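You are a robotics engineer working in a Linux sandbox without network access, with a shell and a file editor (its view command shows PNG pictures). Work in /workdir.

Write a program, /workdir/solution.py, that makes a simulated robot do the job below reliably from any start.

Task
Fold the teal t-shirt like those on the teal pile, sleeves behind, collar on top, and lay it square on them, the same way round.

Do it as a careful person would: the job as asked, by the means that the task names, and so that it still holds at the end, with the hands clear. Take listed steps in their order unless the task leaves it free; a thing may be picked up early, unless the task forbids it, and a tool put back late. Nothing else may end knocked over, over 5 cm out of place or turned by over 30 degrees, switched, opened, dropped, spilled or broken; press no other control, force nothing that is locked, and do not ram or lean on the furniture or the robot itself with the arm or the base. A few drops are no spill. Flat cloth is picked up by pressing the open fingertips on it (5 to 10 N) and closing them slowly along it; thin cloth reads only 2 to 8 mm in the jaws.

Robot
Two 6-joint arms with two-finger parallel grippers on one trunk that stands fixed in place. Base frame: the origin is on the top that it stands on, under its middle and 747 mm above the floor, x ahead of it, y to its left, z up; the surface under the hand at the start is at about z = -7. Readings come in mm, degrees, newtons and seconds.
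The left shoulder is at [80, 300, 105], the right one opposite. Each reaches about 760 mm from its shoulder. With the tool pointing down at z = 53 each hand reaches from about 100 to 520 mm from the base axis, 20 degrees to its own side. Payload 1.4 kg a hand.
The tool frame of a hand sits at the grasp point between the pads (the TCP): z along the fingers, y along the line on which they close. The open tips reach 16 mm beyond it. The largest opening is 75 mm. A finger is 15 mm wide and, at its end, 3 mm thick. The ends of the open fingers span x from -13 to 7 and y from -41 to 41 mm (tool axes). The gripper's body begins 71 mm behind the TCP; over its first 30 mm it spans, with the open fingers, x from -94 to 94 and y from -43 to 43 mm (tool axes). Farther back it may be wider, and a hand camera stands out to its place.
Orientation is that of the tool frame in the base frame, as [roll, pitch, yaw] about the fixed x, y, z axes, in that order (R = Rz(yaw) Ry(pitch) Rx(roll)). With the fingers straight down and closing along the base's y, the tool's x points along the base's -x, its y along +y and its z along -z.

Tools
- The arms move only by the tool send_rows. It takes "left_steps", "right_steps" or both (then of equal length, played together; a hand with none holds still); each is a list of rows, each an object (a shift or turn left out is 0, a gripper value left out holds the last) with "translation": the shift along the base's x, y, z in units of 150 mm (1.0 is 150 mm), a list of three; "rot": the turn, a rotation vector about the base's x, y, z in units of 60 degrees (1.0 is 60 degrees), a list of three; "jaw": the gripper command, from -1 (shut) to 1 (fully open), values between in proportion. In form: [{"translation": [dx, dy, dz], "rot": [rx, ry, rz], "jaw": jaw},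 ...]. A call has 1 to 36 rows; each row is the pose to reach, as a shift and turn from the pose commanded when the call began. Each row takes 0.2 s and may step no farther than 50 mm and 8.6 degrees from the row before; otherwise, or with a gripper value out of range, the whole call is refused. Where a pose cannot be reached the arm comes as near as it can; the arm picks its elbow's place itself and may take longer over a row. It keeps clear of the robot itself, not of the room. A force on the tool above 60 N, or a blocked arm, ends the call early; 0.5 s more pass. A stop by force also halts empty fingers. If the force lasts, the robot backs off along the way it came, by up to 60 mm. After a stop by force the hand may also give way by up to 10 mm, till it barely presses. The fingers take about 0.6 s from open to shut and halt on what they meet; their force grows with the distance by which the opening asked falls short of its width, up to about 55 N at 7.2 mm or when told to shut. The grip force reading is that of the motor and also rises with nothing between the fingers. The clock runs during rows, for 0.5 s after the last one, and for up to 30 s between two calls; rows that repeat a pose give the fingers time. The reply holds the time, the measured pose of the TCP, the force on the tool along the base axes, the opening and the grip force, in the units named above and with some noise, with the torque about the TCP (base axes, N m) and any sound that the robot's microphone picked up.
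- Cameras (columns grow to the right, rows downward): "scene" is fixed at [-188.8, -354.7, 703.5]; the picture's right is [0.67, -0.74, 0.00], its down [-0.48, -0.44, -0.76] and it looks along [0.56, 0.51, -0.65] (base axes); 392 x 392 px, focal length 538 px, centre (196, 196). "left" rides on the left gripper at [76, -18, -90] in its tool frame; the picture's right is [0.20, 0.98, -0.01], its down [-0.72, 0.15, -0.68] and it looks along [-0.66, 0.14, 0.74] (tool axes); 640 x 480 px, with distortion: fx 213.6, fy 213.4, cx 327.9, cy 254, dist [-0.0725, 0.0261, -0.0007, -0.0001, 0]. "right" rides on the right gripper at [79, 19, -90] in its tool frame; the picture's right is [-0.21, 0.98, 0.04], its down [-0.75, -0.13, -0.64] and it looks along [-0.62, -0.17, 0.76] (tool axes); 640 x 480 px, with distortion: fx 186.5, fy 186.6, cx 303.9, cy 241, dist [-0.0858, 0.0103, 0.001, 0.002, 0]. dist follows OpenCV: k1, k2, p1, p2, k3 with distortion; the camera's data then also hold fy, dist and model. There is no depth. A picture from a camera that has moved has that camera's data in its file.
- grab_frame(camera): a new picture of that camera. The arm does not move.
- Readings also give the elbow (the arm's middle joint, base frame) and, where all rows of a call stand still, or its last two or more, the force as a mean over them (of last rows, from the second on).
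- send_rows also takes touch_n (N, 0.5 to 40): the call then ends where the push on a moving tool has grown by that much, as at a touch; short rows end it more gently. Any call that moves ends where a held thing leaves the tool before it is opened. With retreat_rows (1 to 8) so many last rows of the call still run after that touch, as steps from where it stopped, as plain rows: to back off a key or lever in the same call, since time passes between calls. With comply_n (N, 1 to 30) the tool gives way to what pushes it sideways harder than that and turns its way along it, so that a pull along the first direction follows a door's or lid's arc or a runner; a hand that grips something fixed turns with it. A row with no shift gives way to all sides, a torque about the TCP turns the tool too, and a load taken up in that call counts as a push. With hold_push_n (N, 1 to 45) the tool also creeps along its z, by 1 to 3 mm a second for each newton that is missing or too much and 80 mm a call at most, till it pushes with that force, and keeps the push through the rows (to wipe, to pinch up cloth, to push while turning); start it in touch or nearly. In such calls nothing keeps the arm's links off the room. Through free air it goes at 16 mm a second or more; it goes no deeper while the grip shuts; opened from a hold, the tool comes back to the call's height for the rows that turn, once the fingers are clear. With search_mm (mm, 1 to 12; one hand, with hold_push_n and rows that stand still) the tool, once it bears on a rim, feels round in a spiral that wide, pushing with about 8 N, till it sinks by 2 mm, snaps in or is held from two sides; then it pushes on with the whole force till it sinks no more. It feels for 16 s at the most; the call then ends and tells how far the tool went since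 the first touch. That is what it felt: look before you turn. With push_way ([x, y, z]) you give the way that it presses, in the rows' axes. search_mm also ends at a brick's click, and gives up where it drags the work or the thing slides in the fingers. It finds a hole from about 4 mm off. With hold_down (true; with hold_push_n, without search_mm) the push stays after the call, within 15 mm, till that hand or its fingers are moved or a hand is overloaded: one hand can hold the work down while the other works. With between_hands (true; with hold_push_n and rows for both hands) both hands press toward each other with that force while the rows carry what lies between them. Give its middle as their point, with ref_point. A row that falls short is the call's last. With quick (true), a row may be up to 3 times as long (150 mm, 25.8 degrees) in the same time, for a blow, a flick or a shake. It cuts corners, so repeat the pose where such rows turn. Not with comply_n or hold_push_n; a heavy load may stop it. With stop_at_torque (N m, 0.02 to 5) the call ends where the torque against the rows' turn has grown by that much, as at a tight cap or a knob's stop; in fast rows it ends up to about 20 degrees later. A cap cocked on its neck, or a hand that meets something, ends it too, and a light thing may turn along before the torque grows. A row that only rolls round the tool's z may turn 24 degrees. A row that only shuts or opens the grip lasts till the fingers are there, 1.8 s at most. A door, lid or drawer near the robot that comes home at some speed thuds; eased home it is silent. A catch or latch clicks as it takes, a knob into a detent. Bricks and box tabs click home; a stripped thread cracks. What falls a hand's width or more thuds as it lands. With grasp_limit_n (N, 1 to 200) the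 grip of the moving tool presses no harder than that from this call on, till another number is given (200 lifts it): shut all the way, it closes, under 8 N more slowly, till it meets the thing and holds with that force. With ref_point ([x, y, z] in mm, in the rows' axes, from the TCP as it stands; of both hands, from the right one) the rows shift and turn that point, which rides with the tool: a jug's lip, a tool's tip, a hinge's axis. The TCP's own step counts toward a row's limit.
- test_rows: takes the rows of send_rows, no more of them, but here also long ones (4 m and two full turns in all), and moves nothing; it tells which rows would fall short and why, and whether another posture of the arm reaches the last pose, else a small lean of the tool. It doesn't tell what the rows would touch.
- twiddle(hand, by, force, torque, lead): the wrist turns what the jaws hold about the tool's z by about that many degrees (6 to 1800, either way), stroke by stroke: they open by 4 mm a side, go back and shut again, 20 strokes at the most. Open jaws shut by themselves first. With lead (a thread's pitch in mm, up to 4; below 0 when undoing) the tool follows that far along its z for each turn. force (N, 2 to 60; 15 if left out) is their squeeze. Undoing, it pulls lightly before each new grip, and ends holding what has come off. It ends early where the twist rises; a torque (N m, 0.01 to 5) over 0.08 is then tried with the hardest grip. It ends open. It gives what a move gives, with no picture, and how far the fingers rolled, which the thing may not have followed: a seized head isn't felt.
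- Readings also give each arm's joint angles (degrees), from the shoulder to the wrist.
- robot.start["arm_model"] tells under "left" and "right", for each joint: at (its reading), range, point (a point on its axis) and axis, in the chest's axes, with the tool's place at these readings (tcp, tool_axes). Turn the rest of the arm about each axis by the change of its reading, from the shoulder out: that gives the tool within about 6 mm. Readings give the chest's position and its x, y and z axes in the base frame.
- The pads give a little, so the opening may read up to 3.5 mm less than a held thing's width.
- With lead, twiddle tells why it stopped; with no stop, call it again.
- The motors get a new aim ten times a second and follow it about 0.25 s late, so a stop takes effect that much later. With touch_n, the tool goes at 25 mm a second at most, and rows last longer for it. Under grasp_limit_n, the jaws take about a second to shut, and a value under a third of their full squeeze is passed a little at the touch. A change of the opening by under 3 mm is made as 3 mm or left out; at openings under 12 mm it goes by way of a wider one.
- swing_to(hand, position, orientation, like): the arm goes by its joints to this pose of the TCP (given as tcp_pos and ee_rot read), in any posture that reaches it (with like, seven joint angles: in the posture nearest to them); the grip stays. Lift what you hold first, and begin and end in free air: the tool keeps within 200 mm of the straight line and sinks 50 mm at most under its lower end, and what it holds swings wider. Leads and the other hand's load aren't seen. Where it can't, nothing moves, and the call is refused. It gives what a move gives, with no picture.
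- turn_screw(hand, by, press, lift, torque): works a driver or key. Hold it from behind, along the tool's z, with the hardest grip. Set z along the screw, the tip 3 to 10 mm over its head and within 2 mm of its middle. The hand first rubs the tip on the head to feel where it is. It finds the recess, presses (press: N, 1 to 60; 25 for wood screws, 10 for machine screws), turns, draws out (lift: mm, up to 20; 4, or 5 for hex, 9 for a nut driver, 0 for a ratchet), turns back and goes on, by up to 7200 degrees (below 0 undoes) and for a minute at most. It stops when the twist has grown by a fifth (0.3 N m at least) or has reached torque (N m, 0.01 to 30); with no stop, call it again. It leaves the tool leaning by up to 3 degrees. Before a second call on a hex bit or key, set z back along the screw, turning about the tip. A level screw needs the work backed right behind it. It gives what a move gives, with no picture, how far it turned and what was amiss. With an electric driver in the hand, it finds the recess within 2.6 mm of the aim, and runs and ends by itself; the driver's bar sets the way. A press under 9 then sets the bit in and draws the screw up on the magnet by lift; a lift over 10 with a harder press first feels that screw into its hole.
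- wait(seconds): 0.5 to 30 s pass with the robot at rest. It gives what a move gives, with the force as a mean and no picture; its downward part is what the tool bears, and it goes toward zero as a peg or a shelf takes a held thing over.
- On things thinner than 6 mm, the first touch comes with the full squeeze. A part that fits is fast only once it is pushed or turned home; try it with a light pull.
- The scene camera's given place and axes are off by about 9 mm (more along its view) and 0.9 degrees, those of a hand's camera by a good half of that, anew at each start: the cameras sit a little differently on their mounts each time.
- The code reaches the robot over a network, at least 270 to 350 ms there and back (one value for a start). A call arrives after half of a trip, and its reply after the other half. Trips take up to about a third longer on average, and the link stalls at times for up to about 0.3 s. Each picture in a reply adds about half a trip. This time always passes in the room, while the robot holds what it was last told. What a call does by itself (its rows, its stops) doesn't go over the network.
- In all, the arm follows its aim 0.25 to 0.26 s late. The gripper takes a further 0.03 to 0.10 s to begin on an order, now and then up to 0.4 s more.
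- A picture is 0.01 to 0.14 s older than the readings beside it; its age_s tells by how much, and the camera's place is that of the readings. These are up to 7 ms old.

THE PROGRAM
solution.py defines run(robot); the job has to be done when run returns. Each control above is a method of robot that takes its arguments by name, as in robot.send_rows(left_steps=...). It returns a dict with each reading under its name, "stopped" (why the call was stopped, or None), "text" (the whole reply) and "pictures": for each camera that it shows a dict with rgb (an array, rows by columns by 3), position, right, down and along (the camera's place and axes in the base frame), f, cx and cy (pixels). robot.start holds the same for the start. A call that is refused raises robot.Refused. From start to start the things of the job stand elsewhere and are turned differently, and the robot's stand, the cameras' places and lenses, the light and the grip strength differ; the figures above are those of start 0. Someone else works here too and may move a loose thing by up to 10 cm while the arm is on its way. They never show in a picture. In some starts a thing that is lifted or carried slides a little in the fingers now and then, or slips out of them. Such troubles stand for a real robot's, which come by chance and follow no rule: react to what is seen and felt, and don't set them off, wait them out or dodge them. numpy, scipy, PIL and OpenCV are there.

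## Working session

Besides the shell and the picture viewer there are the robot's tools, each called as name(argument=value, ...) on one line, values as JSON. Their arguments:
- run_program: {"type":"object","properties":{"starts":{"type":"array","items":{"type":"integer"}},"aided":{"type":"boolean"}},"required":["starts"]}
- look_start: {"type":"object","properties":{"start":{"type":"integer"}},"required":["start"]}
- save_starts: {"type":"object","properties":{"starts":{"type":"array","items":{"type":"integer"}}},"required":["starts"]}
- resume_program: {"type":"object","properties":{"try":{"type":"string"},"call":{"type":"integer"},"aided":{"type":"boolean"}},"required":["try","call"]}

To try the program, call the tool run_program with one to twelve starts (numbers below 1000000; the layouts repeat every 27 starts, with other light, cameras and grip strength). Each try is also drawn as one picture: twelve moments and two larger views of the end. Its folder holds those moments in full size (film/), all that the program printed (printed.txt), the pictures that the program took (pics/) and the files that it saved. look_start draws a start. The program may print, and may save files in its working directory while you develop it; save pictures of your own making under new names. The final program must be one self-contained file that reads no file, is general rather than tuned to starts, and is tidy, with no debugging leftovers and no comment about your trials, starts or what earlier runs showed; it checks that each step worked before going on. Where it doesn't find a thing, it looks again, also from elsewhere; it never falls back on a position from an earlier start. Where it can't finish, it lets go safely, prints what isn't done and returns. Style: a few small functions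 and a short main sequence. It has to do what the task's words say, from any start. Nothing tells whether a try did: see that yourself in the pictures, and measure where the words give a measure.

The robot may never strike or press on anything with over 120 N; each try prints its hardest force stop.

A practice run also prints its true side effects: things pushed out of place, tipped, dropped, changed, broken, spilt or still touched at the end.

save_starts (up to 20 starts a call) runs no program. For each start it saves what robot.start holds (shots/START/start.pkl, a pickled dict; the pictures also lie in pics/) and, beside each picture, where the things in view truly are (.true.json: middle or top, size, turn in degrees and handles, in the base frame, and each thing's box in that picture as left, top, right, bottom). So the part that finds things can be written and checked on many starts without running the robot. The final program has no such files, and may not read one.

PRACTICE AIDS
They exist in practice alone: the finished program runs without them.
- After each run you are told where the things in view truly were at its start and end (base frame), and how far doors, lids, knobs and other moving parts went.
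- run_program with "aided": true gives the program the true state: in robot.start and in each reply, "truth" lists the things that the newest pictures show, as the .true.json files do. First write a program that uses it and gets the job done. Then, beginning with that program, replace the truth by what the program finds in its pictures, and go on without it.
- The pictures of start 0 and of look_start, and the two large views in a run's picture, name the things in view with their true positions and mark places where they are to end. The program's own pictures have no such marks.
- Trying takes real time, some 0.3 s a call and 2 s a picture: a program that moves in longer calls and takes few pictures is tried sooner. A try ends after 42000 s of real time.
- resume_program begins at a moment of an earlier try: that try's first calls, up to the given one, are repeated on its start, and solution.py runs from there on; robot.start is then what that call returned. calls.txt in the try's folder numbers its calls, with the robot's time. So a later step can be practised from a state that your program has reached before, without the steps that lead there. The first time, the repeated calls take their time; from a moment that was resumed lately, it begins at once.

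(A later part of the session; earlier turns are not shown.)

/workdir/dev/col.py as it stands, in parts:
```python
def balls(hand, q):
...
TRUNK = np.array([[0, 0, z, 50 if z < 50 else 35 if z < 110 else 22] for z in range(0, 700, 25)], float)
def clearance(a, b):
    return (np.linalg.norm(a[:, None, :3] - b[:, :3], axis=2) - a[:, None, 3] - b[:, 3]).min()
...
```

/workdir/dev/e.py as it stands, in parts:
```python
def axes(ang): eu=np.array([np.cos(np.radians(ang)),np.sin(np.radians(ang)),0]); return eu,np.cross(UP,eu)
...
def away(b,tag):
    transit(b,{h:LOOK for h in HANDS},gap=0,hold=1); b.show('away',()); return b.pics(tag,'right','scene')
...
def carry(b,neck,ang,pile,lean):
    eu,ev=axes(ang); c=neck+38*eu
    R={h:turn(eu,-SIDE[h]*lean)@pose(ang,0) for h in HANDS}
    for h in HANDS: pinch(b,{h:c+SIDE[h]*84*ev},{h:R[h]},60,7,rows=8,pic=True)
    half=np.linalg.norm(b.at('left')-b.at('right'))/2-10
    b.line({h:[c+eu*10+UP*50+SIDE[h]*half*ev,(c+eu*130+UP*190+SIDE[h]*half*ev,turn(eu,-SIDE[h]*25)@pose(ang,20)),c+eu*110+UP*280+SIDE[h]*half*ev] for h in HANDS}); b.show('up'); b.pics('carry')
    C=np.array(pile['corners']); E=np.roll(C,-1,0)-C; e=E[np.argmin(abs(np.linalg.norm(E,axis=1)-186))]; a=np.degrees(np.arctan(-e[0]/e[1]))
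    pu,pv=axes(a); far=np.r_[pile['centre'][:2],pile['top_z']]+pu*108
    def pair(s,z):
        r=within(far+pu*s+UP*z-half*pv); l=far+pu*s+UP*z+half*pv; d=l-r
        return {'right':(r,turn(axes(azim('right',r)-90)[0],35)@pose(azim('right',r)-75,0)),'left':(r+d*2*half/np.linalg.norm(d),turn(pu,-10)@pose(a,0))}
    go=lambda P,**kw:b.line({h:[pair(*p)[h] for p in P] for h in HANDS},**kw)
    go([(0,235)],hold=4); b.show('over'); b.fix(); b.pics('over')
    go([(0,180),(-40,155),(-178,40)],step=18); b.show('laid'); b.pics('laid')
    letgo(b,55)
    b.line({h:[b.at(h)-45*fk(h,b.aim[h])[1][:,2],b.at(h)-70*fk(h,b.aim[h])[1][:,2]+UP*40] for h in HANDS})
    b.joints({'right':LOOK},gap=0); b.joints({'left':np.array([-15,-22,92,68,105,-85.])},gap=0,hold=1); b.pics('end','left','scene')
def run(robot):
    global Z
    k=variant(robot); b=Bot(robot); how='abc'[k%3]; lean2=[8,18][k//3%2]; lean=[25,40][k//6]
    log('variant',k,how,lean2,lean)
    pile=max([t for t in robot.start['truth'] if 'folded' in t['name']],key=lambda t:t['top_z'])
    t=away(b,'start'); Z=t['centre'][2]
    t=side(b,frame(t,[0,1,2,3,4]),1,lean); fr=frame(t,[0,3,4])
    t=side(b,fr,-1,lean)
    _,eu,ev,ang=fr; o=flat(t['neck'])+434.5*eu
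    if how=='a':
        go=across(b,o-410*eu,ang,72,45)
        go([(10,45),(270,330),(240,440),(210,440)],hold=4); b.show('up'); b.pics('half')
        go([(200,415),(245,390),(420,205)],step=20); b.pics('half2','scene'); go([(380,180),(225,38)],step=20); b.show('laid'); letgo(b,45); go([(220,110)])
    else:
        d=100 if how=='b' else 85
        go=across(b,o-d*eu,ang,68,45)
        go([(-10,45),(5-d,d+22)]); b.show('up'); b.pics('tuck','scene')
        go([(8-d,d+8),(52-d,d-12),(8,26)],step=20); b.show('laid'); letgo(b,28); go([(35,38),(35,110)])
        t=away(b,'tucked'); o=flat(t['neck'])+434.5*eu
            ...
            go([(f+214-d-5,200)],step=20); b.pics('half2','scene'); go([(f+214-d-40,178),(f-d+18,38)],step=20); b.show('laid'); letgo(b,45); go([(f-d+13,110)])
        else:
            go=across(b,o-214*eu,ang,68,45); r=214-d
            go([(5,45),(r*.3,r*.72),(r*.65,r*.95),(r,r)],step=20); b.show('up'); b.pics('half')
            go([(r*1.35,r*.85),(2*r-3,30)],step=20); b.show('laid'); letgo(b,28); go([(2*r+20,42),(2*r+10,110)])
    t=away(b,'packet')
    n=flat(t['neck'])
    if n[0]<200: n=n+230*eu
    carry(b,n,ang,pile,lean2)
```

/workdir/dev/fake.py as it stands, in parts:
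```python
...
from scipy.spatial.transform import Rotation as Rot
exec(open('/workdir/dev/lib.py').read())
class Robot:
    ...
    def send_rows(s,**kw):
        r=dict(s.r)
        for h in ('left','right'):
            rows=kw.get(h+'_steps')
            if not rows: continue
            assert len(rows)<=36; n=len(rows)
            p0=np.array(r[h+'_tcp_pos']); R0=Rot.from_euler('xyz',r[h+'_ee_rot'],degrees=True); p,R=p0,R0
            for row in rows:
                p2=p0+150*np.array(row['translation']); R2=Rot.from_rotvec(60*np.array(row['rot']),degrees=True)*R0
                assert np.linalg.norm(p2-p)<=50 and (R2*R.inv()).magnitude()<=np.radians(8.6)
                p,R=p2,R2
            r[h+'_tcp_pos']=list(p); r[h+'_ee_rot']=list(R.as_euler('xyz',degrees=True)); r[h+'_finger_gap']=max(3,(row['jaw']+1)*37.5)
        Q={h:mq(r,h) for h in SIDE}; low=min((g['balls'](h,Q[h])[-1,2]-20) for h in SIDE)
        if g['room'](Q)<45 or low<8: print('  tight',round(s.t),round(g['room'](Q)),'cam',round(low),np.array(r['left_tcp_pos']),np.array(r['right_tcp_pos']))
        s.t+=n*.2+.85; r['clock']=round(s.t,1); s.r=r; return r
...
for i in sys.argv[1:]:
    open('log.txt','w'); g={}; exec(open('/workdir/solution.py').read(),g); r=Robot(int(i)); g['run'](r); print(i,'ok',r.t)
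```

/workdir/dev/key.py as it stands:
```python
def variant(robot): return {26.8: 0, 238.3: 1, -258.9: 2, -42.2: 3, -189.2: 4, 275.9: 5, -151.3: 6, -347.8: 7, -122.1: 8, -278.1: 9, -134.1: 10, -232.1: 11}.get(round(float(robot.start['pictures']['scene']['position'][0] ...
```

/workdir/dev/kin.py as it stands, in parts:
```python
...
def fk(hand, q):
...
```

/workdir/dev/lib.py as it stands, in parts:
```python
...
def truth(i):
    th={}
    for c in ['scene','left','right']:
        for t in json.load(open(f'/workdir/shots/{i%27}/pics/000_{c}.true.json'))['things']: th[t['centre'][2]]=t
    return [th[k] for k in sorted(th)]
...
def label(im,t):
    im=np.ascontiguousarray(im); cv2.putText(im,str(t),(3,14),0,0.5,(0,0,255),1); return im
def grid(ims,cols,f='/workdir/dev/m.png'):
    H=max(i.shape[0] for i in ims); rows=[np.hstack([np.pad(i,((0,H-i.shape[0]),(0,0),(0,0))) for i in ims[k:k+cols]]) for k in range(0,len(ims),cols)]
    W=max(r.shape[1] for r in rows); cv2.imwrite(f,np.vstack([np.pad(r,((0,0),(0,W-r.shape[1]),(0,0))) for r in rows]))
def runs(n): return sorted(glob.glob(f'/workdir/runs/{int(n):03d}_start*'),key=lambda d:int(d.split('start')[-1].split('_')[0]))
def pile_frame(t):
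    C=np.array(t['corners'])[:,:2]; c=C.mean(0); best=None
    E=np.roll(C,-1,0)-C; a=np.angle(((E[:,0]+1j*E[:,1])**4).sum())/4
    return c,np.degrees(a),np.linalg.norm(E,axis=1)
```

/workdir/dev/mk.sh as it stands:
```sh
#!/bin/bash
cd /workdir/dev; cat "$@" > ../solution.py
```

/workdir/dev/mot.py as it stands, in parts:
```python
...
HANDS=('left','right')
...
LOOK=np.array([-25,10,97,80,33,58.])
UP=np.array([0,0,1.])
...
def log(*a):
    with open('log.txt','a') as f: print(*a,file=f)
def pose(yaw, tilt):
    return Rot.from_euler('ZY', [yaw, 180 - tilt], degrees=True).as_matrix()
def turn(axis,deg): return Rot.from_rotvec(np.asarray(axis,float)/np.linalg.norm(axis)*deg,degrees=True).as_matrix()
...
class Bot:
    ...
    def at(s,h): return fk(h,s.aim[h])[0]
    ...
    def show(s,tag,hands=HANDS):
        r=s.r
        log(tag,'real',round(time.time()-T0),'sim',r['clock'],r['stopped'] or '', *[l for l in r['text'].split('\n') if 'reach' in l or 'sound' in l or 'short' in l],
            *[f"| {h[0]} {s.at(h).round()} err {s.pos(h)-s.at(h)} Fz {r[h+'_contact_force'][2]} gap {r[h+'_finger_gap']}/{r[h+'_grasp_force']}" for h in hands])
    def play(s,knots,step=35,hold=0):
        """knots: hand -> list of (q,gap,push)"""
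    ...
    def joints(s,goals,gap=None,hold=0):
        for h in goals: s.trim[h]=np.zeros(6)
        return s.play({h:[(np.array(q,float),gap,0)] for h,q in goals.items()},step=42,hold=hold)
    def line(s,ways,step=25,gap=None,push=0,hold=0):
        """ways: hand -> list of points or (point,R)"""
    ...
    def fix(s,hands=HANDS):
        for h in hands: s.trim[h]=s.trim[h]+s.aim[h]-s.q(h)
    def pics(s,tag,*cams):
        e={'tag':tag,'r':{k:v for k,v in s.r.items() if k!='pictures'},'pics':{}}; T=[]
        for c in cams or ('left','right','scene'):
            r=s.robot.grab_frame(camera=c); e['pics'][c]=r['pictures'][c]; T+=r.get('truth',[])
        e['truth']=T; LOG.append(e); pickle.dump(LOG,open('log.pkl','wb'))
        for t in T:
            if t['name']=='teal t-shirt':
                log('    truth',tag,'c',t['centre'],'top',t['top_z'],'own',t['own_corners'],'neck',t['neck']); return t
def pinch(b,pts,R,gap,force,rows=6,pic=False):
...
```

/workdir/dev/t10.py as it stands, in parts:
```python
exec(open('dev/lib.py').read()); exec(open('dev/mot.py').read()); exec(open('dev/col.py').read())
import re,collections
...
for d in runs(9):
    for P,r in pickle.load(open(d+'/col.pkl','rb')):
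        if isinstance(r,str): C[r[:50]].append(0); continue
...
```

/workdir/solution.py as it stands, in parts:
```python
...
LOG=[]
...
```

```bash
cd /workdir; python3 - <<'E'
s=open('dev/lib.py').read()
s=s[:s.index('def pile_frame')]+'''def pile_frame(t):
    C=np.array(t['corners'])[:,:2]; E=np.roll(C,-1,0)-C; e=E[np.argmin(abs(np.linalg.norm(E,axis=1)-186))]
    return np.array(t['centre'][:2]),np.degrees(np.arctan2(e[0],-e[1]))
'''
open('dev/lib.py','w').write(s)
exec(s)
ims=[]
for i in range(27):
    T=truth(i); c,a=pile_frame(T[2])
    eu=np.array([np.cos(np.radians(a)),np.sin(np.radians(a))]); ev=np.array([-eu[1],eu[0]])
    d=lambda u,v,s:np.linalg.norm(c+u*eu+v*ev-[60,300*s]).round()
    print(i,c,round(a),'R near',d(-75,-80,-1),'R far',d(110,-80,-1),'L near',d(-75,80,1),'L far',d(110,80,1), ((np.array(T[2]['corners'])[:,:2]-c)@np.c_[eu,ev]).round().tolist() if i<2 else '')
    im=cv2.imread(f'shots/{i}/pics/000_left.png'); ims.append(label(cv2.resize(im[:360],(240,135),interpolation=cv2.INTER_AREA),i))
grid(ims,6)
E
```

```text
0 [ 379.0  332.0] -5 R near 607.0 R far 688.0 L near 277.0 L far 447.0 [[114.0, 71.0], [-89.0, 93.0], [-89.0, -92.0], [114.0, -68.0]]
1 [ 391.0  409.0] -11 R near 689.0 R far 742.0 L near 339.0 L far 484.0 [[-89.0, 95.0], [-89.0, -92.0], [113.0, -67.0], [113.0, 71.0]]
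2 [ 423.0  336.0] -6 R near 630.0 R far 715.0 L near 322.0 L far 492.0 
3 [ 419.0  488.0] 25 R near 757.0 R far 908.0 L near 343.0 L far 524.0 
4 [ 319.0  423.0] -5 R near 673.0 R far 731.0 L near 283.0 L far 422.0 
5 [ 593.0  213.0] -51 R near 671.0 R far 659.0 L near 548.0 L far 676.0 
6 [ 367.0  472.0] 5 R near 726.0 R far 820.0 L near 332.0 L far 486.0 
7 [ 398.0  363.0] 14 R near 635.0 R far 767.0 L near 275.0 L far 457.0 
8 [ 429.0  405.0] 3 R near 689.0 R far 794.0 L near 342.0 L far 512.0 
9 [ 357.0  432.0] 48 R near 694.0 R far 874.0 L near 228.0 L far 410.0 
10 [ 394.0  439.0] -14 R near 722.0 R far 761.0 L near 366.0 L far 498.0 
11 [ 418.0  244.0] 8 R near 542.0 R far 678.0 L near 272.0 L far 457.0 
12 [ 397.0  334.0] 13 R near 608.0 R far 742.0 L near 264.0 L far 448.0 
13 [ 395.0  347.0] -2 R near 625.0 R far 716.0 L near 293.0 L far 464.0 
14 [ 386.0  462.0] 23 R near 719.0 R far 863.0 L near 306.0 L far 484.0 
15 [ 392.0  394.0] 16 R near 660.0 R far 795.0 L near 281.0 L far 462.0 
16 [ 253.0   39.0] 56 R near 318.0 R far 501.0 L near 291.0 L far 227.0 
17 [ 463.0  273.0] -3 R near 593.0 R far 705.0 L near 337.0 L far 519.0 
18 [ 466.0  358.0] 2 R near 665.0 R far 781.0 L near 354.0 L far 532.0 
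19 [ 375.0  420.0] -70 R near 793.0 R far 651.0 L near 425.0 L far 430.0 
20 [ 338.0  435.0] 5 R near 682.0 R far 772.0 L near 287.0 L far 442.0 
21 [ 378.0  401.0] 20 R near 660.0 R far 801.0 L near 267.0 L far 448.0 
22 [ 326.0  431.0] -3 R near 681.0 R far 745.0 L near 290.0 L far 432.0 
23 [ 454.0  400.0] -11 R near 706.0 R far 772.0 L near 388.0 L far 541.0 
24 [ 406.0  356.0] 9 R near 633.0 R far 756.0 L near 287.0 L far 468.0 
25 [ 366.0  373.0] 15 R near 630.0 R far 759.0 L near 251.0 L far 431.0 
26 [ 408.0  431.0] 65 R near 739.0 R far 923.0 L near 262.0 L far 418.0 
```

View /workdir/dev/m.png

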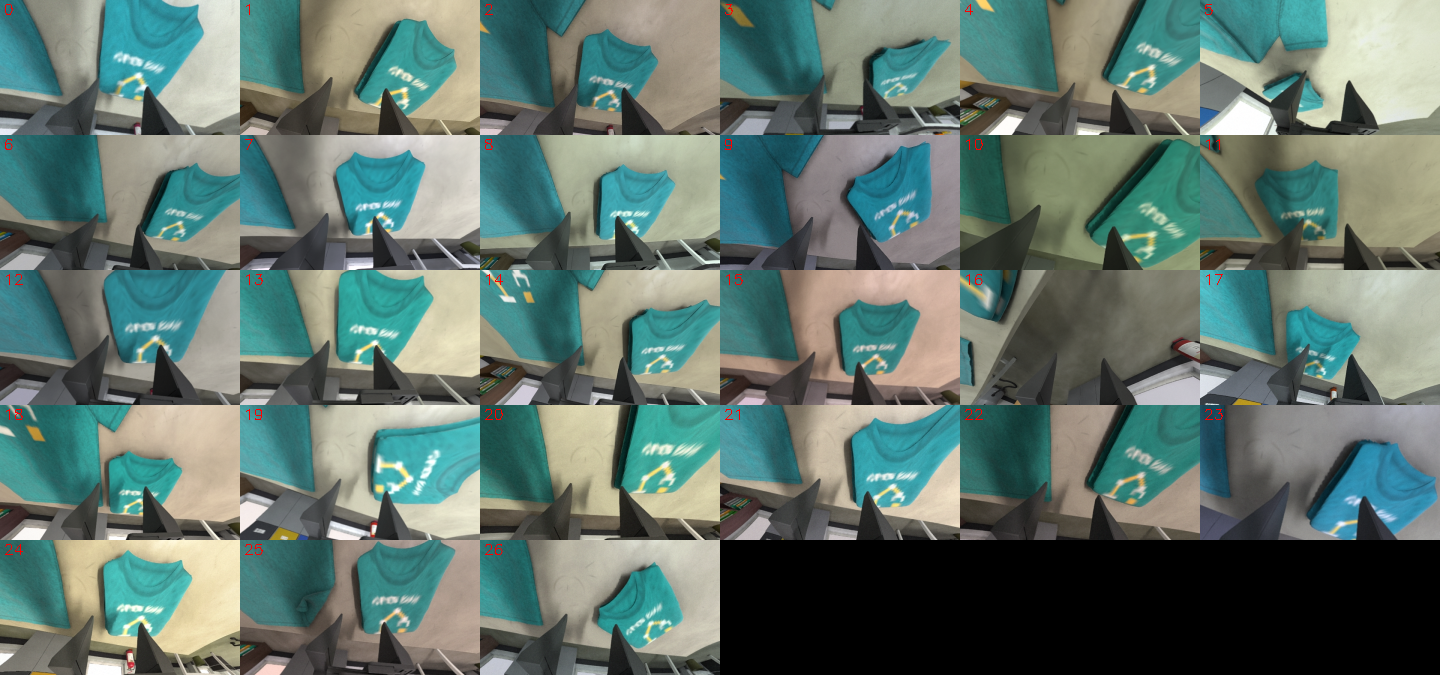

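```bash
cd /workdir
python3 - <<'E'
exec(open('dev/lib.py').read())
open('dev/key.py','w').write('def layout(robot):\n    K='+repr({tuple(int(x) for x in t['centre'][:2]):i for i in range(27) for t in truth(i)})+"\n    return min((np.linalg.norm(np.subtract(c,t['centre'][:2])),i) for c,i in K.items() for t in robot.start['truth'])[1]\nPILES="+repr({i:(*map(float,pile_frame(truth(i)[2])[0]),truth(i)[2]['top_z'],round(float(pile_frame(truth(i)[2])[1]),1)) for i in range(27)})+'\n')
s=open('dev/e.py').read()
a=s.index('    C=np.array(pile'); b=s.index('    def pair')
s=s[:a]+"    a=pile[3]; pu,pv=axes(a); far=np.array(pile[:3])+pu*112\n"+s[b:]
s=s.replace("""    b.joints({'right':LOOK},gap=0); b.joints({'left':np.array([-15,-22,92,68,105,-85.])},gap=0,hold=1); b.pics('end','left','scene')
""","""    b.joints({'right':LOOK},gap=0)
def mid(b,neck,ang,pile,lean):
    eu,ev=axes(ang); c=neck+26*eu; h='left'; a=pile[3]; pu,pv=axes(a); far=np.array(pile[:3])+pu*112
    b.joints({'right':WATCH},gap=0)
    pinch(b,{h:c},{h:turn(ev,-lean)@pose(ang-90,0)},72,7,rows=8,pic=True)
    b.line({h:[c+eu*10+UP*50,(c+eu*140+UP*190,pose(ang-90,0)),c+eu*120+UP*280]},hold=3); b.show('up',[h]); b.pics('carry')
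    b.line({h:[(far+UP*235,pose(a-90,0))]},hold=4); b.show('over',[h]); b.fix([h]); b.pics('over')
    b.line({h:[far+UP*180,far-40*pu+UP*155,(far-185*pu+UP*42,turn(pv,-25)@pose(a-90,0))]},step=18); b.show('laid',[h]); b.pics('laid')
    b.play({h:[(b.aim[h],70,0)]}); b.line({h:[b.at(h)-35*pu+UP*15,b.at(h)-45*pu+UP*70]})
def drag(b,neck,ang,pile,lean):
    eu,ev=axes(ang); c=neck+95*eu+80*ev; h='left'; a=pile[3]; pu,pv=axes(a); goal=np.array(pile[:3])+pv*70
    b.joints({'right':WATCH},gap=0)
    pinch(b,{h:c},{h:turn(eu,-lean)@pose(ang,0)},65,7,rows=8,pic=True)
    b.line({h:[c+UP*45,(goal-pv*190+UP*75,turn(pu,-25)@pose(a,0))]}); b.show('up',[h]); b.fix([h]); b.pics('carry')
    b.line({h:[goal-pv*90+UP*75]}); b.pics('over')
    b.line({h:[goal-pv*20+UP*60,goal+UP*40]},step=18); b.show('laid',[h]); b.pics('laid')
    b.play({h:[(b.aim[h],70,0)]}); b.line({h:[b.at(h)+35*pv+UP*15,b.at(h)+45*pv+UP*70]})
WATCH=np.array([55,0,95,60,90,0.])
""")
a=s.index('    k=variant'); b=s.index("    t=away(b,'start')")
s=s[:a]+"""    k=layout(robot); b=Bot(robot)
    how,move,lean2,lean={0:('a',carry,8,25),1:('b',carry,8,40),2:('b',carry,16,25),17:('c',carry,12,40),
      3:('b',mid,8,25),6:('b',mid,8,40),8:('c',mid,8,25),14:('a',mid,8,40),
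      7:('b',drag,8,25),10:('b',drag,14,40),23:('c',drag,8,25),4:('b',mid,14,40)}[k]
    log('variant',k,how,move.__name__,lean2,lean); pile=PILES[k]
"""+s[b:]
s=s.replace("    carry(b,n,ang,pile,lean2)","    move(b,n,ang,pile,lean2)\n    b.joints({'left':np.array([-15,-22,92,68,105,-85.])},gap=0,hold=1); b.pics('end')")
open('dev/e.py','w').write(s)
p,R=fk('right',[55,0,95,60,90,0.]); print(p,p+R@[79,19,-90],R@[-.62,-.17,.76])
p,R=fk('right',[50,-25,85,25,90,0.]); print(p,p+R@[79,19,-90],R@[-.62,-.17,.76])
E
sed -i 's/^WATCH=.*/WATCH=np.array([40,-35,120,-10,90,0.])/' dev/e.py; python3 -c "
exec(open('dev/lib.py').read())
p,R=fk('right',[40,-35,120,-10,90,0.]); print(p,p+R@[79,19,-90],R@[-.62,-.17,.76])"
sed -i "s/; g\['run'\](r); print(i,'ok',r.t)/\n    try: g['run'](r); print(i,'ok',round(r.t))\n    except ValueError as e: print(i,'FAIL',round(r.t),e)/; s/room'\](Q)<45/room'](Q)<22/" dev/fake.py
dev/mk.sh kin.py mot.py col.py key.py e.py; python3 dev/fake.py 0 1 2 17 3 6 8 14 7 10 23 4
```

```text
[249.8 -28.9 171.1] [ 171.3 -107.9  219.3] [ 0.6  0.6 -0.4]
[274.5 -44.4 495.8] [206.7 -95.6 409.3] [ 0.6  0.4  0.7]
[328.7 -74.5 422.0] [ 265.6 -102.7  322.4] [ 0.5  0.2  0.8]
  tight 51 11 cam 121 [ 153.9 -162.3   93.6] [ 540.8 -153.8   94.6]
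  tight 56 -14 cam 73 [ 153.9 -162.4   35.0] [ 526.9 -156.0   46.0]
  tight 57 -9 cam 19 [ 149.3 -155.0   -7.3] [ 509.4 -160.1  -20.8]
  tight 59 -9 cam 19 [ 149.3 -155.0   -7.3] [ 509.4 -160.1  -20.8]
  tight 65 -5 cam 42 [ 143.3 -169.2   24.0] [ 527.4 -163.3    7.3]
  tight 69 -5 cam 42 [ 143.3 -169.2   24.0] [ 527.4 -163.3    7.3]
  tight 70 16 cam 133 [ 148.3 -197.8  124.7] [ 530.5 -195.5  100.1]
0 ok 185
  tight 57 15 cam 79 [ 141.8 -125.6   39.4] [ 514.4 -107.8   52.0]
  tight 59 15 cam 24 [ 137.2 -119.8    3.3] [ 497.8 -113.4  -15.1]
  tight 61 15 cam 24 [ 137.2 -119.8    3.3] [ 497.8 -113.4  -15.1]
1 ok 205
2 ok 210
17 ok 203
3 FAIL 21 unreachable right [ 187.6   36.8  113.6]
6 FAIL 21 unreachable right [ 147.3    2.1  106.6]
  tight 56 10 cam 75 [167.2 -99.6  34.7] [536.0 -40.0  47.8]
  tight 58 13 cam 26 [162.2 -94.6  -0.6] [522.0 -46.4 -11.7]
  tight 60 13 cam 26 [162.2 -94.6  -0.6] [522.0 -46.4 -11.7]
  tight 65 20 cam 54 [ 163.6 -119.0   27.2] [539.6 -47.7  21.9]
  tight 69 20 cam 54 [ 163.6 -119.0   27.2] [539.6 -47.7  21.9]
8 ok 190
14 FAIL 21 unreachable right [ 185.5   26.3  107.6]
7 ok 199
  tight 53 18 cam 125 [ 171.3 -145.1   97.7] [553.3 -89.0  98.0]
  tight 58 -15 cam 78 [ 171.4 -145.7   44.0] [540.9 -92.3  50.4]
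  tight 60 -19 cam 23 [ 166.1 -137.3   -7.1] [524.6 -98.1 -16.7]
  tight 62 -19 cam 23 [ 166.1 -137.3   -7.1] [524.6 -98.1 -16.7]
  tight 67 -6 cam 42 [ 167.0 -156.8   23.1] [ 541.8 -100.7   11.6]
  tight 72 -6 cam 42 [ 167.0 -156.8   23.1] [ 541.8 -100.7   11.6]
  tight 73 9 cam 135 [ 171.3 -184.4  115.0] [ 547.8 -131.8  102.8]
10 ok 192
  tight 56 16 cam 122 [ 155.9 -147.8   94.7] [ 542.7 -148.1   95.6]
  tight 60 -1 cam 74 [ 155.9 -147.4   35.2] [ 529.0 -150.1   47.0]
  tight 62 2 cam 19 [ 151.3 -140.5   -4.3] [ 511.7 -154.3  -20.1]
  tight 64 2 cam 19 [ 151.3 -140.5   -4.3] [ 511.7 -154.3  -20.1]
  tight 69 4 cam 45 [ 146.1 -163.5   26.2] [ 529.7 -157.6   10.1]
  tight 73 4 cam 45 [ 146.1 -163.5   26.2] [ 529.7 -157.6   10.1]
23 ok 187
  tight 57 11 cam 76 [ 156.5 -118.0   36.4] [528.0 -82.1  49.4]
  tight 59 10 cam 19 [ 151.7 -112.4    0.6] [511.2 -88.7 -20.1]
  tight 61 10 cam 19 [ 151.7 -112.4    0.6] [511.2 -88.7 -20.1]
4 FAIL 186 unreachable left [ 311.9  423.6  129.4]
```

```bash
cd /workdir; cat dev/t10.py | head -30; python3 - <<'E'
exec(open('dev/lib.py').read())
UP=np.array([0,0,1.]);HANDS=('left','right')
exec(open('dev/col.py').read())
import re,collections
C=collections.Counter(); n=0
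for d in runs(9):
    for P,r in pickle.load(open(d+'/col.pkl','rb')):
        if isinstance(r,str): continue
        t=r['text']
        for l in t.split('\n'):
            for m in re.finditer(r'row (\d+): ([^;)]*)',l):
                C[re.sub(r'[\d.]+','N',m.group(2))]+=1
                if 'body' in m.group(2) and n<40:
                    h='left' if l.lower().startswith('left') or 'left' in l[:25].lower() else 'right'; k=int(m.group(1))-1
                    c=clearance(TRUNK,balls(h,P[h][k]))
                    if c>25: n+=1; print(h[0],P[h][k],round(c),fk(h,P[h][k])[0])
print(C); print(t)
E
```

```text
exec(open('dev/lib.py').read()); exec(open('dev/mot.py').read()); exec(open('dev/col.py').read())
import re,collections
C=collections.defaultdict(list); free=[]
for d in runs(9):
    for P,r in pickle.load(open(d+'/col.pkl','rb')):
        if isinstance(r,str): C[r[:50]].append(0); continue
        m=sorted((int(a),b) for a,b in re.findall(r'\(row (\d+): ([^;]*);',r['text']))
        def cl(k):
            B={h:balls(h,P[h][k]) for h in HANDS}
            a,b=B['left'],B['right']; D=np.linalg.norm(a[:, None, :3] - b[:, :3], axis=2) - a[:, None, 3] - b[:, 3]; i,j=np.unravel_index(D.argmin(),D.shape)
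            return D.min(),min(clearance(TRUNK,B[h]) for h in HANDS),min(i,j)//6,max(i,j)//6
        n=m[0][0]-1 if m else 36
        if m: C[m[0][1]].append(cl(n))
        if n: free.append(np.min([cl(k) for k in range(max(0,n-6),n)],0))
for k,v in C.items():
    v=np.array(v); print(k,len(v))
    if v.ndim>1:
        print(np.percentile(v[:,:2],[0,10,50,90,97,100],axis=0).T)
        if 'other' in k: print(v[np.argsort(-v[:,0])[:12]].T)
print(np.percentile(np.array(free)[:,:2],[0,10,50],axis=0).T)
for i in range(27):
    t=truth(i); c=np.array(t[-1]['corners'])[:,:2]; d=np.linalg.norm(c-np.roll(c,-1,0),axis=1); k=np.argmin(abs(d-186)); a,b=c[k],c[(k+1)%4]; eu=np.array(t[-1]['centre'][:2])-(a+b)/2
    print(i,a.astype(int),b.astype(int),round(np.degrees(np.arctan2(eu[1],eu[0]))),round(np.linalg.norm(b-[60,-300])),round(np.linalg.norm(a-[60,300])),end=' | ')
l [-83.0   9.3 133.7  81.8  65.2  -8.2] 241 [ 131.6  358.4   75.3]
r [ 23.0 -68.1 143.7  77.4  59.2 112.7] 129 [ 106.4 -149.8  155.7]
l [ 58.0  -4.4 118.5  67.4  77.8 -45.0] 128 [ 167.5  119.3   80.8]
r [-81.4 -12.4 143.0  81.8  68.7  28.8] 203 [ 144.8 -324.8   82.8]
r [ 56.1  -2.3 116.0  68.0  75.6 -46.0] 135 [ 174.0 -111.5   83.5]
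l [ 42.7 -22.4 119.5  78.2  74.5 -56.4] 175 [ 175.5  180.9  133.1]
r [ 62.2  -9.2 120.2  72.2  79.3 -38.9] 113 [ 140.8 -138.8   93.8]
r [ 32.7 -49.8 136.8  71.7  79.7 -60.1] 204 [ 172.1 -237.1  112.5]
l [-76.5   1.2 141.3  82.2  66.7  17.6] 241 [ 144.3  317.4   83.3]
r [ 50.1  -9.6 123.9  68.8  62.3 -59.3] 133 [ 147.6 -127.1   82.3]
Counter({'the arm would meet the other arm': 329, 'joint N at its end (N is at the shoulder': 186, "the arm can't take that pose from this posture": 21, "the arm would meet the robot's body": 12, 'the arm is stretched': 7, 'joint N, N at its end (N is at the shoulder': 3})
left hand would fall short: row 25 (row 25: the arm would meet the other arm; short by 4.0 mm and 2.0 degrees; another posture of the arm reaches the last pose)
```

```bash
cd /workdir; mkdir -p dev/old; cp dev/{mot,col,e}.py dev/old/; cat > dev/arm.py <<'E'
"""Fold the teal t-shirt like those on the pile and lay it square on them (mm, degrees, newtons)."""
from itertools import product

import cv2
import numpy as np
from scipy import ndimage
from scipy.optimize import least_squares
from scipy.spatial.transform import Rotation

# ---------------------------------------------------------------- the arms

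HANDS = ('left', 'right')
SIDE = {'left': 1, 'right': -1}
UP = np.array([0.0, 0.0, 1.0])
TIP = 14.0                                                  # from the TCP to where the fingers touch
LOWEST = np.array([-143, -83, 28, -83, 8, -113.0])          # joint ranges, less a margin
HIGHEST = np.array([168, 113, 165, 83, 172, 113.0])
PLAY = np.array([0.3, 0.85, 1.0, 1.0, 1.05, 1.15])          # how far friction holds each joint back
GAIN = np.array([80, 80, 80, 10, 10, 10.0])                 # joint stiffness, N m a radian
RADII = np.repeat([45, 45, 40, 40, 35, 45, 20, 20], 4)      # balls round the links, camera and fingers
MAST = np.array([[0, 0, z] for z in range(0, 700, 35)], float)
HOME = np.array([-25, 10, 97, 80, 33, 58.0])                # out of the way, camera looking down


def unit(v):
    return v / np.linalg.norm(v, axis=-1, keepdims=True)


def heading(degrees):
    a = np.radians(degrees)
    return np.stack([np.cos(a), np.sin(a), 0 * a], -1)


def foot(hand):
    return np.array([60.0, 300.0 * SIDE[hand], 0.0])


def chain(hand, q):
    """TCP, tool axes and the balls that wrap the arm, for joint angles q (one set or rows of them)."""
    q1, q2, q3, q4, q5, q6 = np.moveaxis(q, -1, 0)
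    s = -SIDE[hand]
    out = heading(s * q1)

    def way(pitch):
        return heading(pitch)[..., 1:2] * out + heading(pitch)[..., :1] * UP

    axes = (Rotation.from_euler('ZY', np.stack([s * q1, q2 + q3 + q4], -1), degrees=True)
            * Rotation.from_euler('XZ', np.stack([s * (q5 - 90), s * q6], -1), degrees=True)).as_matrix()
    shoulder = foot(hand) + 105 * UP + 20 * out
    elbow = shoulder + 264 * way(q2)
    crank = elbow + 60 * way(q2 + q3 - 90)
    wrist = elbow + 252.2 * way(q2 + q3 - 13.76)
    palm = wrist + 73.9 * way(q2 + q3 + q4)
    tcp = palm + axes @ [44, 0, 166.3]
    links = [(shoulder, elbow), (elbow, crank), (crank, wrist), (wrist, palm),
             (palm, palm + 50 * way(q2 + q3 + q4 - 90)), (palm, tcp + axes @ [-44, 0, -90]),
             (tcp + axes @ [0, 0, -120], tcp + axes @ [80, 17 * s, -92]), (tcp + axes @ [-30, 0, -60], tcp)]
    return tcp, axes, np.stack([a + (b - a) * t for a, b in links for t in (0, 1 / 3, 2 / 3, 1)], -2)


def apart(a, b):
    return np.linalg.norm(a[..., :, None, :] - b[..., None, :, :], axis=-1)


def crowding(balls):
    """By how much each ball is too near the other arm, the mast, its own arm's root or the table."""
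    near = [50 - (apart(balls['left'], balls['right']) - RADII).min(-1) + RADII]
    for hand, b in balls.items():
        root = np.concatenate([b[:, :4], b[:, :1] * [1, 1, 0.3]], 1)
        near += [55 - apart(b, MAST).min(-1) + RADII,
                 75 - apart(b[:, 20:], root).min(-1) + RADII[20:],
                 12 - b[:, :28, 2] + RADII[:28]]
    return np.maximum(np.hstack(near), 0)


def misfit(Q, goals, before):
    """Residuals of rows of both arms' joint angles; a goal is a fingertip place and a line to close along."""
    parts, balls = [0.01 * (Q - before)], {}
    for hand, q in zip(HANDS, (Q[:, :6], Q[:, 6:])):
        tcp, axes, balls[hand] = chain(hand, q)
        parts.append(2 * (q - np.clip(q, LOWEST, HIGHEST)))
        if hand in goals:
            place, line = goals[hand]
            closing = axes[:, :, 1] * np.sign(axes[0, :, 1] @ line + 1e-9)
            parts += [tcp + TIP * axes[:, :, 2] - place, (closing - line) * [14, 14, 40],
                      5 * (axes[:, :, 2] + unit(UP - line * line[2]))]
    return np.hstack(parts + [0.3 * crowding(balls)])


def posture(goals, before, rounds=12):
    """Joint angles of both arms, near those before, that meet the goals best, and their cost."""
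    free = np.eye(12)[np.repeat([hand in goals for hand in HANDS], 6)]
    Q = before
    for _ in range(rounds):
        r = misfit(np.vstack([Q, Q + 0.05 * free]), goals, before)
        J = (r[1:] - r[0]) / 0.05
        steps = [np.linalg.solve(J @ J.T + damp * np.eye(len(J)), -J @ r[0]) for damp in (0.003, 0.03, 0.3, 3, 30)]
        trials = Q + np.vstack(steps + [0.3 * steps[0], 0.3 * steps[2], 0 * steps[0]]) @ free
        costs = (misfit(trials, goals, before) ** 2).sum(1)
        Q = trials[costs.argmin()]
        if costs[-1] - costs.min() < 0.02:
            break
    return Q, costs.min()


def best_posture(stations):
    """The posture at the first of the stations from which the arms get through all of them best."""
    options = []
    for rolls in product((-80, 80), repeat=len(stations[0])):
        seed = {hand: HOME for hand in HANDS}
        for (hand, (place, _)), roll in zip(stations[0].items(), rolls):
            x, y, _ = place - foot(hand)
            far = np.hypot(x, y) / 500
            seed[hand] = [-SIDE[hand] * np.degrees(np.arctan2(y, x)), 70 * far - 30, 150 - 80 * far, 55, 90, roll]
        way = [posture(stations[0], np.hstack([seed[hand] for hand in HANDS]), 60)]
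        for goals in stations[1:]:
            way.append(posture(goals, way[-1][0], 30))
        options.append((way[0][0], sum(cost for _, cost in way)))
    return min(options, key=lambda option: option[1])


class Trouble(Exception):
    """A step did not work."""


class Arms:
    """Moves both arms along joint paths, making up for friction and sag."""

    def __init__(self, robot):
        self.robot, self.reading = robot, robot.start
        self.jaws = np.array([self.gap(hand) for hand in HANDS])
        self.slack, self.trim = np.zeros(12), np.zeros(12)
        self.aim = self.sent = self.angles()

    def angles(self):
        return np.hstack([np.delete(self.reading[hand + '_joint angles'], 2) for hand in HANDS])

    def gap(self, hand):
        return self.reading[hand + '_finger_gap']

    def tool(self, hand, Q=None):
        return chain(hand, (self.aim if Q is None else Q)[..., 6 * HANDS.index(hand):][..., :6])

    def tip(self, hand, Q=None):
        tcp, axes, _ = self.tool(hand, Q)
        return tcp + TIP * axes[..., 2]

    def strides(self, a, b, mm, degrees):
        """Into how many rows the way between two postures has to be cut."""
        need = 1
        for hand in HANDS:
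            tcp, axes, _ = self.tool(hand, np.linspace(a, b, 7))
            turns = Rotation.from_matrix(axes[1:] @ axes[:-1].transpose(0, 2, 1)).magnitude()
            need = max(need, 6 * np.linalg.norm(np.diff(tcp, axis=0), axis=1).max() / mm,
                       6 * np.degrees(turns.max()) / degrees)
        return int(np.ceil(need))

    def lean(self, hands, newtons):
        """The joint offsets that make the fingertips press down with that force."""
        probes = self.aim + np.vstack([np.zeros(12), 0.1 * np.eye(12)])
        heights = sum(self.tip(hand, probes)[:, 2] for hand in hands) / 1000
        return -np.degrees(newtons * (heights[1:] - heights[0]) / np.radians(0.1) / np.tile(GAIN, 2))

    def play(self, hands, knots, pace=40, rest=0):
        """Goes through knots of (posture, opening or None, push), then rests for so many rows."""
        moving = np.array([hand in hands for hand in HANDS])
        rows = [np.r_[self.sent, self.jaws]]
        for Q, opening, push in knots:
            jaws = self.jaws if opening is None else np.where(moving, opening, self.jaws)
            count = self.strides(self.aim, Q, pace, 7)
            for row in np.linspace(np.r_[self.aim, self.jaws], np.r_[Q, jaws], count + 1)[1:]:
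                self.slack = np.clip(self.slack + np.clip(2 * (row[:12] - self.aim), -1, 1),
                                     -np.tile(PLAY, 2), np.tile(PLAY, 2))
                self.aim, self.jaws = row[:12], row[12:]
                order = np.clip(self.aim + self.slack + self.trim + self.lean(hands, push),
                                np.tile(LOWEST, 2) - 4.5, np.tile(HIGHEST, 2) + 4.5)
                order = np.where(np.repeat(moving, 6), order, self.sent)
                count = self.strides(rows[-1][:12], order, 48, 8.3)
                rows += list(np.linspace(rows[-1], np.r_[order, self.jaws], count + 1)[1:])
        rows = np.array(rows[1:] + rows[-1:] * rest)
        for first in range(0, len(rows), 36):
            self.send(hands, rows[first:first + 36])

    def send(self, hands, rows):
        steps = {}
        for hand in hands:
            tcp, axes, _ = self.tool(hand, np.vstack([self.sent, rows[:, :12]]))
            turns = Rotation.from_matrix(axes[1:] @ axes[0].T).as_rotvec(degrees=True) / 60
            jaws = np.clip(rows[:, 12 + HANDS.index(hand)] / 37.5 - 1, -1, 1)
            steps[hand + '_steps'] = [{'translation': shift.tolist(), 'rot': turn.tolist(), 'jaw': float(jaw)}
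                                      for shift, turn, jaw in zip((tcp[1:] - tcp[0]) / 150, turns, jaws)]
        self.reading = self.robot.send_rows(**steps)
        self.sent = rows[-1, :12]
        if self.reading['stopped'] or 'out of reach' in self.reading['text']:
            self.aim = self.sent = np.where(np.repeat([hand in hands for hand in HANDS], 6), self.angles(), self.sent)
            raise Trouble('a move was cut short')

    def travel(self, Q, opening=None, rest=0):
        """To a posture through free air: both arms at once, or one after the other where that is safer."""
        def legs(order):
            done = np.cumsum([np.repeat([hand in hands for hand in HANDS], 6) for hands in order], 0)
            return [self.aim] + [np.where(mask, Q, self.aim) for mask in done]

        def risk(order):
            way = np.vstack([np.linspace(a, b, 16)[1:] for a, b in zip(legs(order), legs(order)[1:])])
            return np.sort(crowding({hand: self.tool(hand, way)[2] for hand in HANDS}).max(1))[-4:].sum()

        hands = [hand for hand, change in zip(HANDS, (Q - self.aim).reshape(2, 6)) if abs(change).max() > 0.1]
        if hands:
            order = min([hands], [[hand] for hand in hands], [[hand] for hand in hands[::-1]], key=risk)
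            self.trim[np.repeat([hand in hands for hand in HANDS], 6)] = 0
            for group, stop in zip(order, legs(order)[1:]):
                self.play(group, [(stop, opening, 0)], rest=rest)

    def follow(self, stations, pace=25, opening=None, push=0, rest=0):
        """The fingertips go straight from station to station, and press down at the last if asked."""
        here = {hand: (self.tip(hand), self.tool(hand)[1][:, 1]) for hand in stations[0]}
        knots, Q = [], self.aim
        for goals in stations:
            count = int(max(np.linalg.norm(goals[hand][0] - here[hand][0]) for hand in goals) / pace) + 1
            for t in np.arange(1, count + 1) / count:
                Q = posture({hand: ((1 - t) * here[hand][0] + t * place,
                                    unit((1 - t) * here[hand][1] * np.sign(here[hand][1] @ line) + t * line))
                             for hand, (place, line) in goals.items()}, Q)[0]
                knots.append((Q, opening, 0))
            here = goals
        knots += [(Q, opening, push / 2), (Q, opening, push)] if push else []
        self.play(list(here), knots, 1.2 * pace, rest)

    def take_out_sag(self, hands):
        self.trim += (self.aim - self.angles()) * np.repeat([hand in hands for hand in HANDS], 6)

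    def open(self, hands, opening):
        self.play(hands, [(self.aim, opening, 0)])
E
cat > dev/dbg.py <<'E'


import time, pickle
np.set_printoptions(precision=1,suppress=True,linewidth=200)
T0=time.time(); LOG=[]
def log(*a):
    with open('log.txt','a') as f: print(*a,file=f)
def show(s,tag,hands=HANDS):
    r=s.reading
    log(tag,'real',round(time.time()-T0),'sim',r['clock'],r['stopped'] or '', *[l for l in r['text'].split('\n') if 'reach' in l or 'sound' in l or 'short' in l],
        *[f"| {h[0]} {s.tip(h).round()} err {(s.tip(h,s.angles())-s.tip(h)).round()} Fz {r[h+'_contact_force'][2]} gap {r[h+'_finger_gap']}" for h in hands])
def pics(s,tag,*cams):
    e={'tag':tag,'r':{k:v for k,v in s.reading.items() if k!='pictures'},'pics':{}}; T=[]
    for c in cams or ('left','right','scene'):
        r=s.robot.grab_frame(camera=c); e['pics'][c]=r['pictures'][c]; T+=r.get('truth',[])
    e['truth']=T; LOG.append(e); pickle.dump(LOG,open('log.pkl','wb'))
    for t in T:
        if t['name']=='teal t-shirt':
            log('    truth',tag,'c',t['centre'],'top',t['top_z'],'own',t['own_corners'],'neck',t['neck']); return t
Arms.show=show; Arms.pics=pics
_send=Arms.send
def send(s,hands,rows):
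    if hasattr(s.robot,'hook'): s.robot.hook(s,rows)
    try: _send(s,hands,rows)
    except Trouble:
        s.show('!!STOP')
        if not SOFT: raise
Arms.send=send; SOFT=False
E
cat > dev/fake.py <<'E'
"""kinematic dry run of solution.py (no cloth)"""
import os,time
exec(open('/workdir/dev/lib.py').read())
class Robot:
    class Refused(Exception): pass
    def __init__(s,i):
        s.start=pickle.load(open(f'/workdir/shots/{i}/start.pkl','rb')); s.start['truth']=truth(i); s.r=dict(s.start); s.t=0; s.w=[]
    def grab_frame(s,camera): s.t+=.5; return {'pictures':{camera:{}},'truth':s.start['truth']}
    def hook(s,a,rows):
        s.Q=rows[-1]; c=g['crowding']({h:a.tool(h,rows[:,:12])[2] for h in SIDE})
        if c.max()>22: k=c.max(0).argmax(); s.w.append((round(s.t),round(c.max()),'arms' if k<32 else 'mast' if (k-32)%72<32 else 'root' if (k-32)%72<44 else 'floor'))
    def send_rows(s,**kw):
        r=dict(s.r)
        for j,h in enumerate(SIDE):
            rows=kw.get(h+'_steps')
            if not rows: continue
            assert len(rows)<=36; n=len(rows); p,R=np.zeros(3),Rot.identity()
            for row in rows:
                p2=150*np.array(row['translation']); R2=Rot.from_rotvec(60*np.array(row['rot']),degrees=True)
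                assert np.linalg.norm(p2-p)<=50 and (R2*R.inv()).magnitude()<=np.radians(8.6)
                p,R=p2,R2
            r[h+'_joint angles']=np.insert(s.Q[6*j:6*j+6],2,0); r[h+'_finger_gap']=max(9,s.Q[12+j])
        s.t+=n*.2+.85; r['clock']=round(s.t,1); s.r=r; return r
os.makedirs('/tmp/fk',exist_ok=True); os.chdir('/tmp/fk')
for i in sys.argv[1:]:
    open('log.txt','w'); g={}; exec(open('/workdir/solution.py').read(),g); r=Robot(int(i)); t0=time.time(); g['run'](r)
    print(i,'sim',round(r.t),'cpu',round(time.time()-t0),r.w,*[l[5:].strip() for l in open('log.txt') if l.startswith('plan')])
E
cat > dev/e.py <<'E'
SOFT=True
def axes(ang): return heading(ang),heading(ang+90)
def frame(t,use):
    M=np.array([(0,-166.5),(0,166.5),(-346,252),(-346,-252),(-434.5,0)])[use]
    P=np.array(t['own_corners']+[t['neck']])[use,:2]
    a,c=M-M.mean(0),P-P.mean(0); ang=np.degrees(np.arctan2((a[:,0]*c[:,1]-a[:,1]*c[:,0]).sum(),(a*c).sum()))
    eu,ev=axes(ang)
    return np.r_[P.mean(0),Z]-eu*M[:,0].mean()-ev*M[:,1].mean(),eu,ev,ang
def flat(p): return np.r_[p[:2],Z]
def raised(line,deg): return line*np.cos(np.radians(deg))+UP*np.sin(np.radians(deg))
def shifted(goals,by): return {h:(p+by,l) for h,(p,l) in goals.items()}
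def away(b,tag):
    b.travel(np.r_[HOME,HOME],0,1); b.show('away',()); return b.pics(tag,'right','scene')
def pinch(b,options,gap,force,pic=False):
    """options: lists of stations, the first is the pinch"""
    plans=[best_posture([shifted(o[0],90*UP),o[0],o[0]]+o[1:]) for o in options]; k=int(np.argmin([c for _,c in plans])); g=options[k][0]
    log('plan',k,[round(c) for _,c in plans])
    at=lambda w:{h:(p+UP*abs(l[2])*w/2,l) for h,(p,l) in g.items()}
    b.travel(plans[k][0],gap)
    b.follow([shifted(at(gap),32*UP)],20,rest=1); b.show('hover',g); b.take_out_sag(g)
    b.follow([shifted(at(gap),3*UP)],12,push=force); b.show('press',g)
    if pic: b.pics('press',*g)
    W=np.linspace(gap,0,int(gap/8)+3)[1:]
    b.play(g,[(posture(shifted(at(w),3*UP),b.aim)[0] if any(l[2] for _,l in g.values()) else b.aim,w,force+.5*(i%2)) for i,w in enumerate(W)],rest=2); b.show('shut',g)
    if pic: b.pics('shut',*g)
    return k
def side(b,fr,sg,lean,H=183,W=95):
    o,eu,ev,ang=fr; inw=-sg*ev
    def way(hh,hs): return lambda s,z,t=4,lean=0:{hh:(o+(t-20)*eu+inw*(s-W)+UP*z,raised(inw,lean)),hs:(o-(400+t)*eu+inw*(s-W)+UP*z,inw)}
    ways=[way(*HANDS),way(*HANDS[::-1])]
    at=ways[pinch(b,[[at(0,0,0),at(H-12,H),at(-8,10,4,lean)] for at in ways],38,4.5)]
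    b.follow([at(10,30),at(H-12,H)]); b.show('up')
    b.follow([at(155,158),at(118,136),at(72,68,4,lean),at(30,46,4,lean),at(-4,11,4,lean)],20); b.show('laid')
    b.open(HANDS,25); b.follow([at(-32,22,4,lean),at(-36,95)])
    return away(b,'side')
def across(b,c,ang,v,gap,keys):
    eu,ev=axes(ang)
    at=lambda s,z,t=4:{h:(c+eu*s+UP*z+SIDE[h]*(v+t)*ev,eu) for h in HANDS}
    pinch(b,[[at(0,3,0)]+[at(*p) for p in keys]],gap,6)
    return lambda P,**kw:b.follow([at(*p) for p in P],**kw)
def carry(b,neck,ang,pile,lean):
    eu,ev=axes(ang); c=neck+38*eu; pu,pv=axes(pile[3]); far=np.array(pile[:3])+pu*112
    at=lambda s,z,v,lean:{h:(c+eu*s+UP*z+SIDE[h]*v*ev,raised(-SIDE[h]*ev,lean)) for h in HANDS}
    on=lambda s,z,v=80:{h:(far+pu*s+UP*z+SIDE[h]*v*pv,raised(-SIDE[h]*pv,15 if h=='left' else 55)) for h in HANDS}
    pinch(b,[[at(0,0,86,lean),at(110,265,80,25),on(0,220),on(-178,26)]],60,7,True)
    b.follow([at(10,36,82,lean),at(130,176,80,25),at(110,265,80,25)]); b.show('up'); b.pics('carry')
    b.follow([on(0,222)],rest=4); b.show('over'); b.take_out_sag(HANDS); b.pics('over')
    b.follow([on(0,168),on(-40,143),on(-178,28)],18); b.show('laid'); b.pics('laid')
    b.open(HANDS,55); b.follow([on(-178,40,125),on(-178,100,135)])
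def mid(b,neck,ang,pile,lean):
    eu,ev=axes(ang); c=neck+26*eu; h='left'; pu,pv=axes(pile[3]); far=np.array(pile[:3])+pu*112
    at=lambda s,z,lean:{h:(c+eu*s+UP*z,raised(eu,lean))}
    on=lambda s,z,lean:{h:(far+pu*s+UP*z,raised(pu,lean))}
    pinch(b,[[at(0,0,lean),at(120,265,35),on(0,220,35),on(-185,28,25)]],72,7,True)
    b.follow([at(10,36,lean),at(140,176,30),at(120,265,35)],rest=3); b.show('up',[h]); b.pics('carry')
    b.follow([on(0,222,35)],rest=4); b.show('over',[h]); b.take_out_sag([h]); b.pics('over')
    b.follow([on(0,170,30),on(-40,145,30),on(-183,28,25)],18); b.show('laid',[h]); b.pics('laid')
    b.open([h],70); b.follow([on(-218,45,25),on(-228,100,25)])
def drag(b,neck,ang,pile,lean):
    eu,ev=axes(ang); c=neck+95*eu+80*ev; h='left'; pu,pv=axes(pile[3]); goal=np.array(pile[:3])+pv*68
    at=lambda z,lean:{h:(c+UP*z,raised(-ev,lean))}
    on=lambda s,z:{h:(goal+pv*s+UP*z,raised(-pv,25))}
    pinch(b,[[at(0,lean),on(-190,62),on(0,28)]],65,7,True)
    b.follow([at(32,lean),on(-190,62)]); b.show('up',[h]); b.take_out_sag([h]); b.pics('carry')
    b.follow([on(-90,62)]); b.pics('over')
    b.follow([on(-20,48),on(0,28)],18); b.show('laid',[h]); b.pics('laid')
    b.open([h],70); b.follow([on(35,45),on(45,100)])
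def run(robot):
    global Z
    k=layout(robot); b=Arms(robot)
    how,move,lean2,lean={0:('a',carry,8,25),1:('b',carry,8,40),2:('b',carry,16,25),17:('c',carry,12,40),
      3:('b',mid,8,25),6:('b',mid,8,40),8:('c',mid,8,25),14:('a',mid,8,40),
      7:('b',drag,8,25),10:('b',drag,14,40),23:('c',drag,8,25),4:('b',mid,14,40)}.get(k,('b',mid,8,25))
    log('variant',k,how,move.__name__,lean2,lean); pile=PILES[k]
    t=away(b,'start'); Z=t['centre'][2]
    t=side(b,frame(t,[0,1,2,3,4]),1,lean); fr=frame(t,[0,3,4])
    t=side(b,fr,-1,lean)
    _,eu,ev,ang=fr; o=flat(t['neck'])+434.5*eu
    if how=='a':
        go=across(b,o-410*eu,ang,72,45,[(240,426),(420,190),(225,24)])
        go([(10,31),(270,316),(240,426),(210,426)],rest=4); b.show('up'); b.pics('half')
        go([(200,400),(245,376),(420,191)],pace=20); b.pics('half2','scene'); go([(380,166),(225,24)],pace=20); b.show('laid'); b.open(HANDS,45); go([(220,95)])
    else:
        d=100 if how=='b' else 85
        go=across(b,o-d*eu,ang,68,45,[(-d,d)])
        go([(-10,31),(5-d,d+8)]); b.show('up'); b.pics('tuck','scene')
        go([(8-d,d-6),(52-d,d-26),(8,12)],pace=20); b.show('laid'); b.open(HANDS,28); go([(35,24),(35,95)])
        t=away(b,'tucked'); o=flat(t['neck'])+434.5*eu
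        if how=='b':
            f=410-d; go=across(b,o-410*eu,ang,72,45,[(f-30,f-29),(f+209-d,186),(f-d+18,24)])
            go([(10,31),(f-30,f-29)]); b.show('up'); b.pics('half')
            go([(f+209-d,186)],pace=20); b.pics('half2','scene'); go([(f+174-d,164),(f-d+18,24)],pace=20); b.show('laid'); b.open(HANDS,45); go([(f-d+13,95)])
        else:
            r=214-d; go=across(b,o-214*eu,ang,68,45,[(r,r),(2*r,16)])
            go([(5,31),(r*.3,r*.72-14),(r*.65,r*.95-14),(r,r-14)],pace=20); b.show('up'); b.pics('half')
            go([(r*1.35,r*.85-14),(2*r-3,16)],pace=20); b.show('laid'); b.open(HANDS,28); go([(2*r+20,28),(2*r+10,95)])
    t=away(b,'packet')
    n=flat(t['neck'])
    if n[0]<200: n=n+230*eu
    move(b,n,ang,pile,lean2)
    b.travel(np.r_[-15,-22,92,68,105,-85,HOME],0,1); b.pics('end')
E
dev/mk.sh arm.py dbg.py key.py e.py; python3 dev/fake.py 0 1 3 10 17
```

```text
0 sim 167 cpu 6 [] 0 [54, 93] 1 [310, 200] 0 [199] 0 [41]
1 sim 188 cpu 7 [] 0 [41, 142] 1 [181, 91] 0 [33] 0 [134] 0 [76]
3 sim 176 cpu 6 [] 0 [28, 409] 0 [93, 103] 0 [40] 0 [169] 0 [5]
10 sim 168 cpu 5 [(45, 24, 'floor'), (47, 27, 'floor')] 0 [35, 159] 0 [199, 212] 0 [33] 0 [129] 0 [5]
17 sim 178 cpu 6 [] 0 [59, 105] 1 [196, 60] 0 [33] 0 [58] 0 [49]
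```

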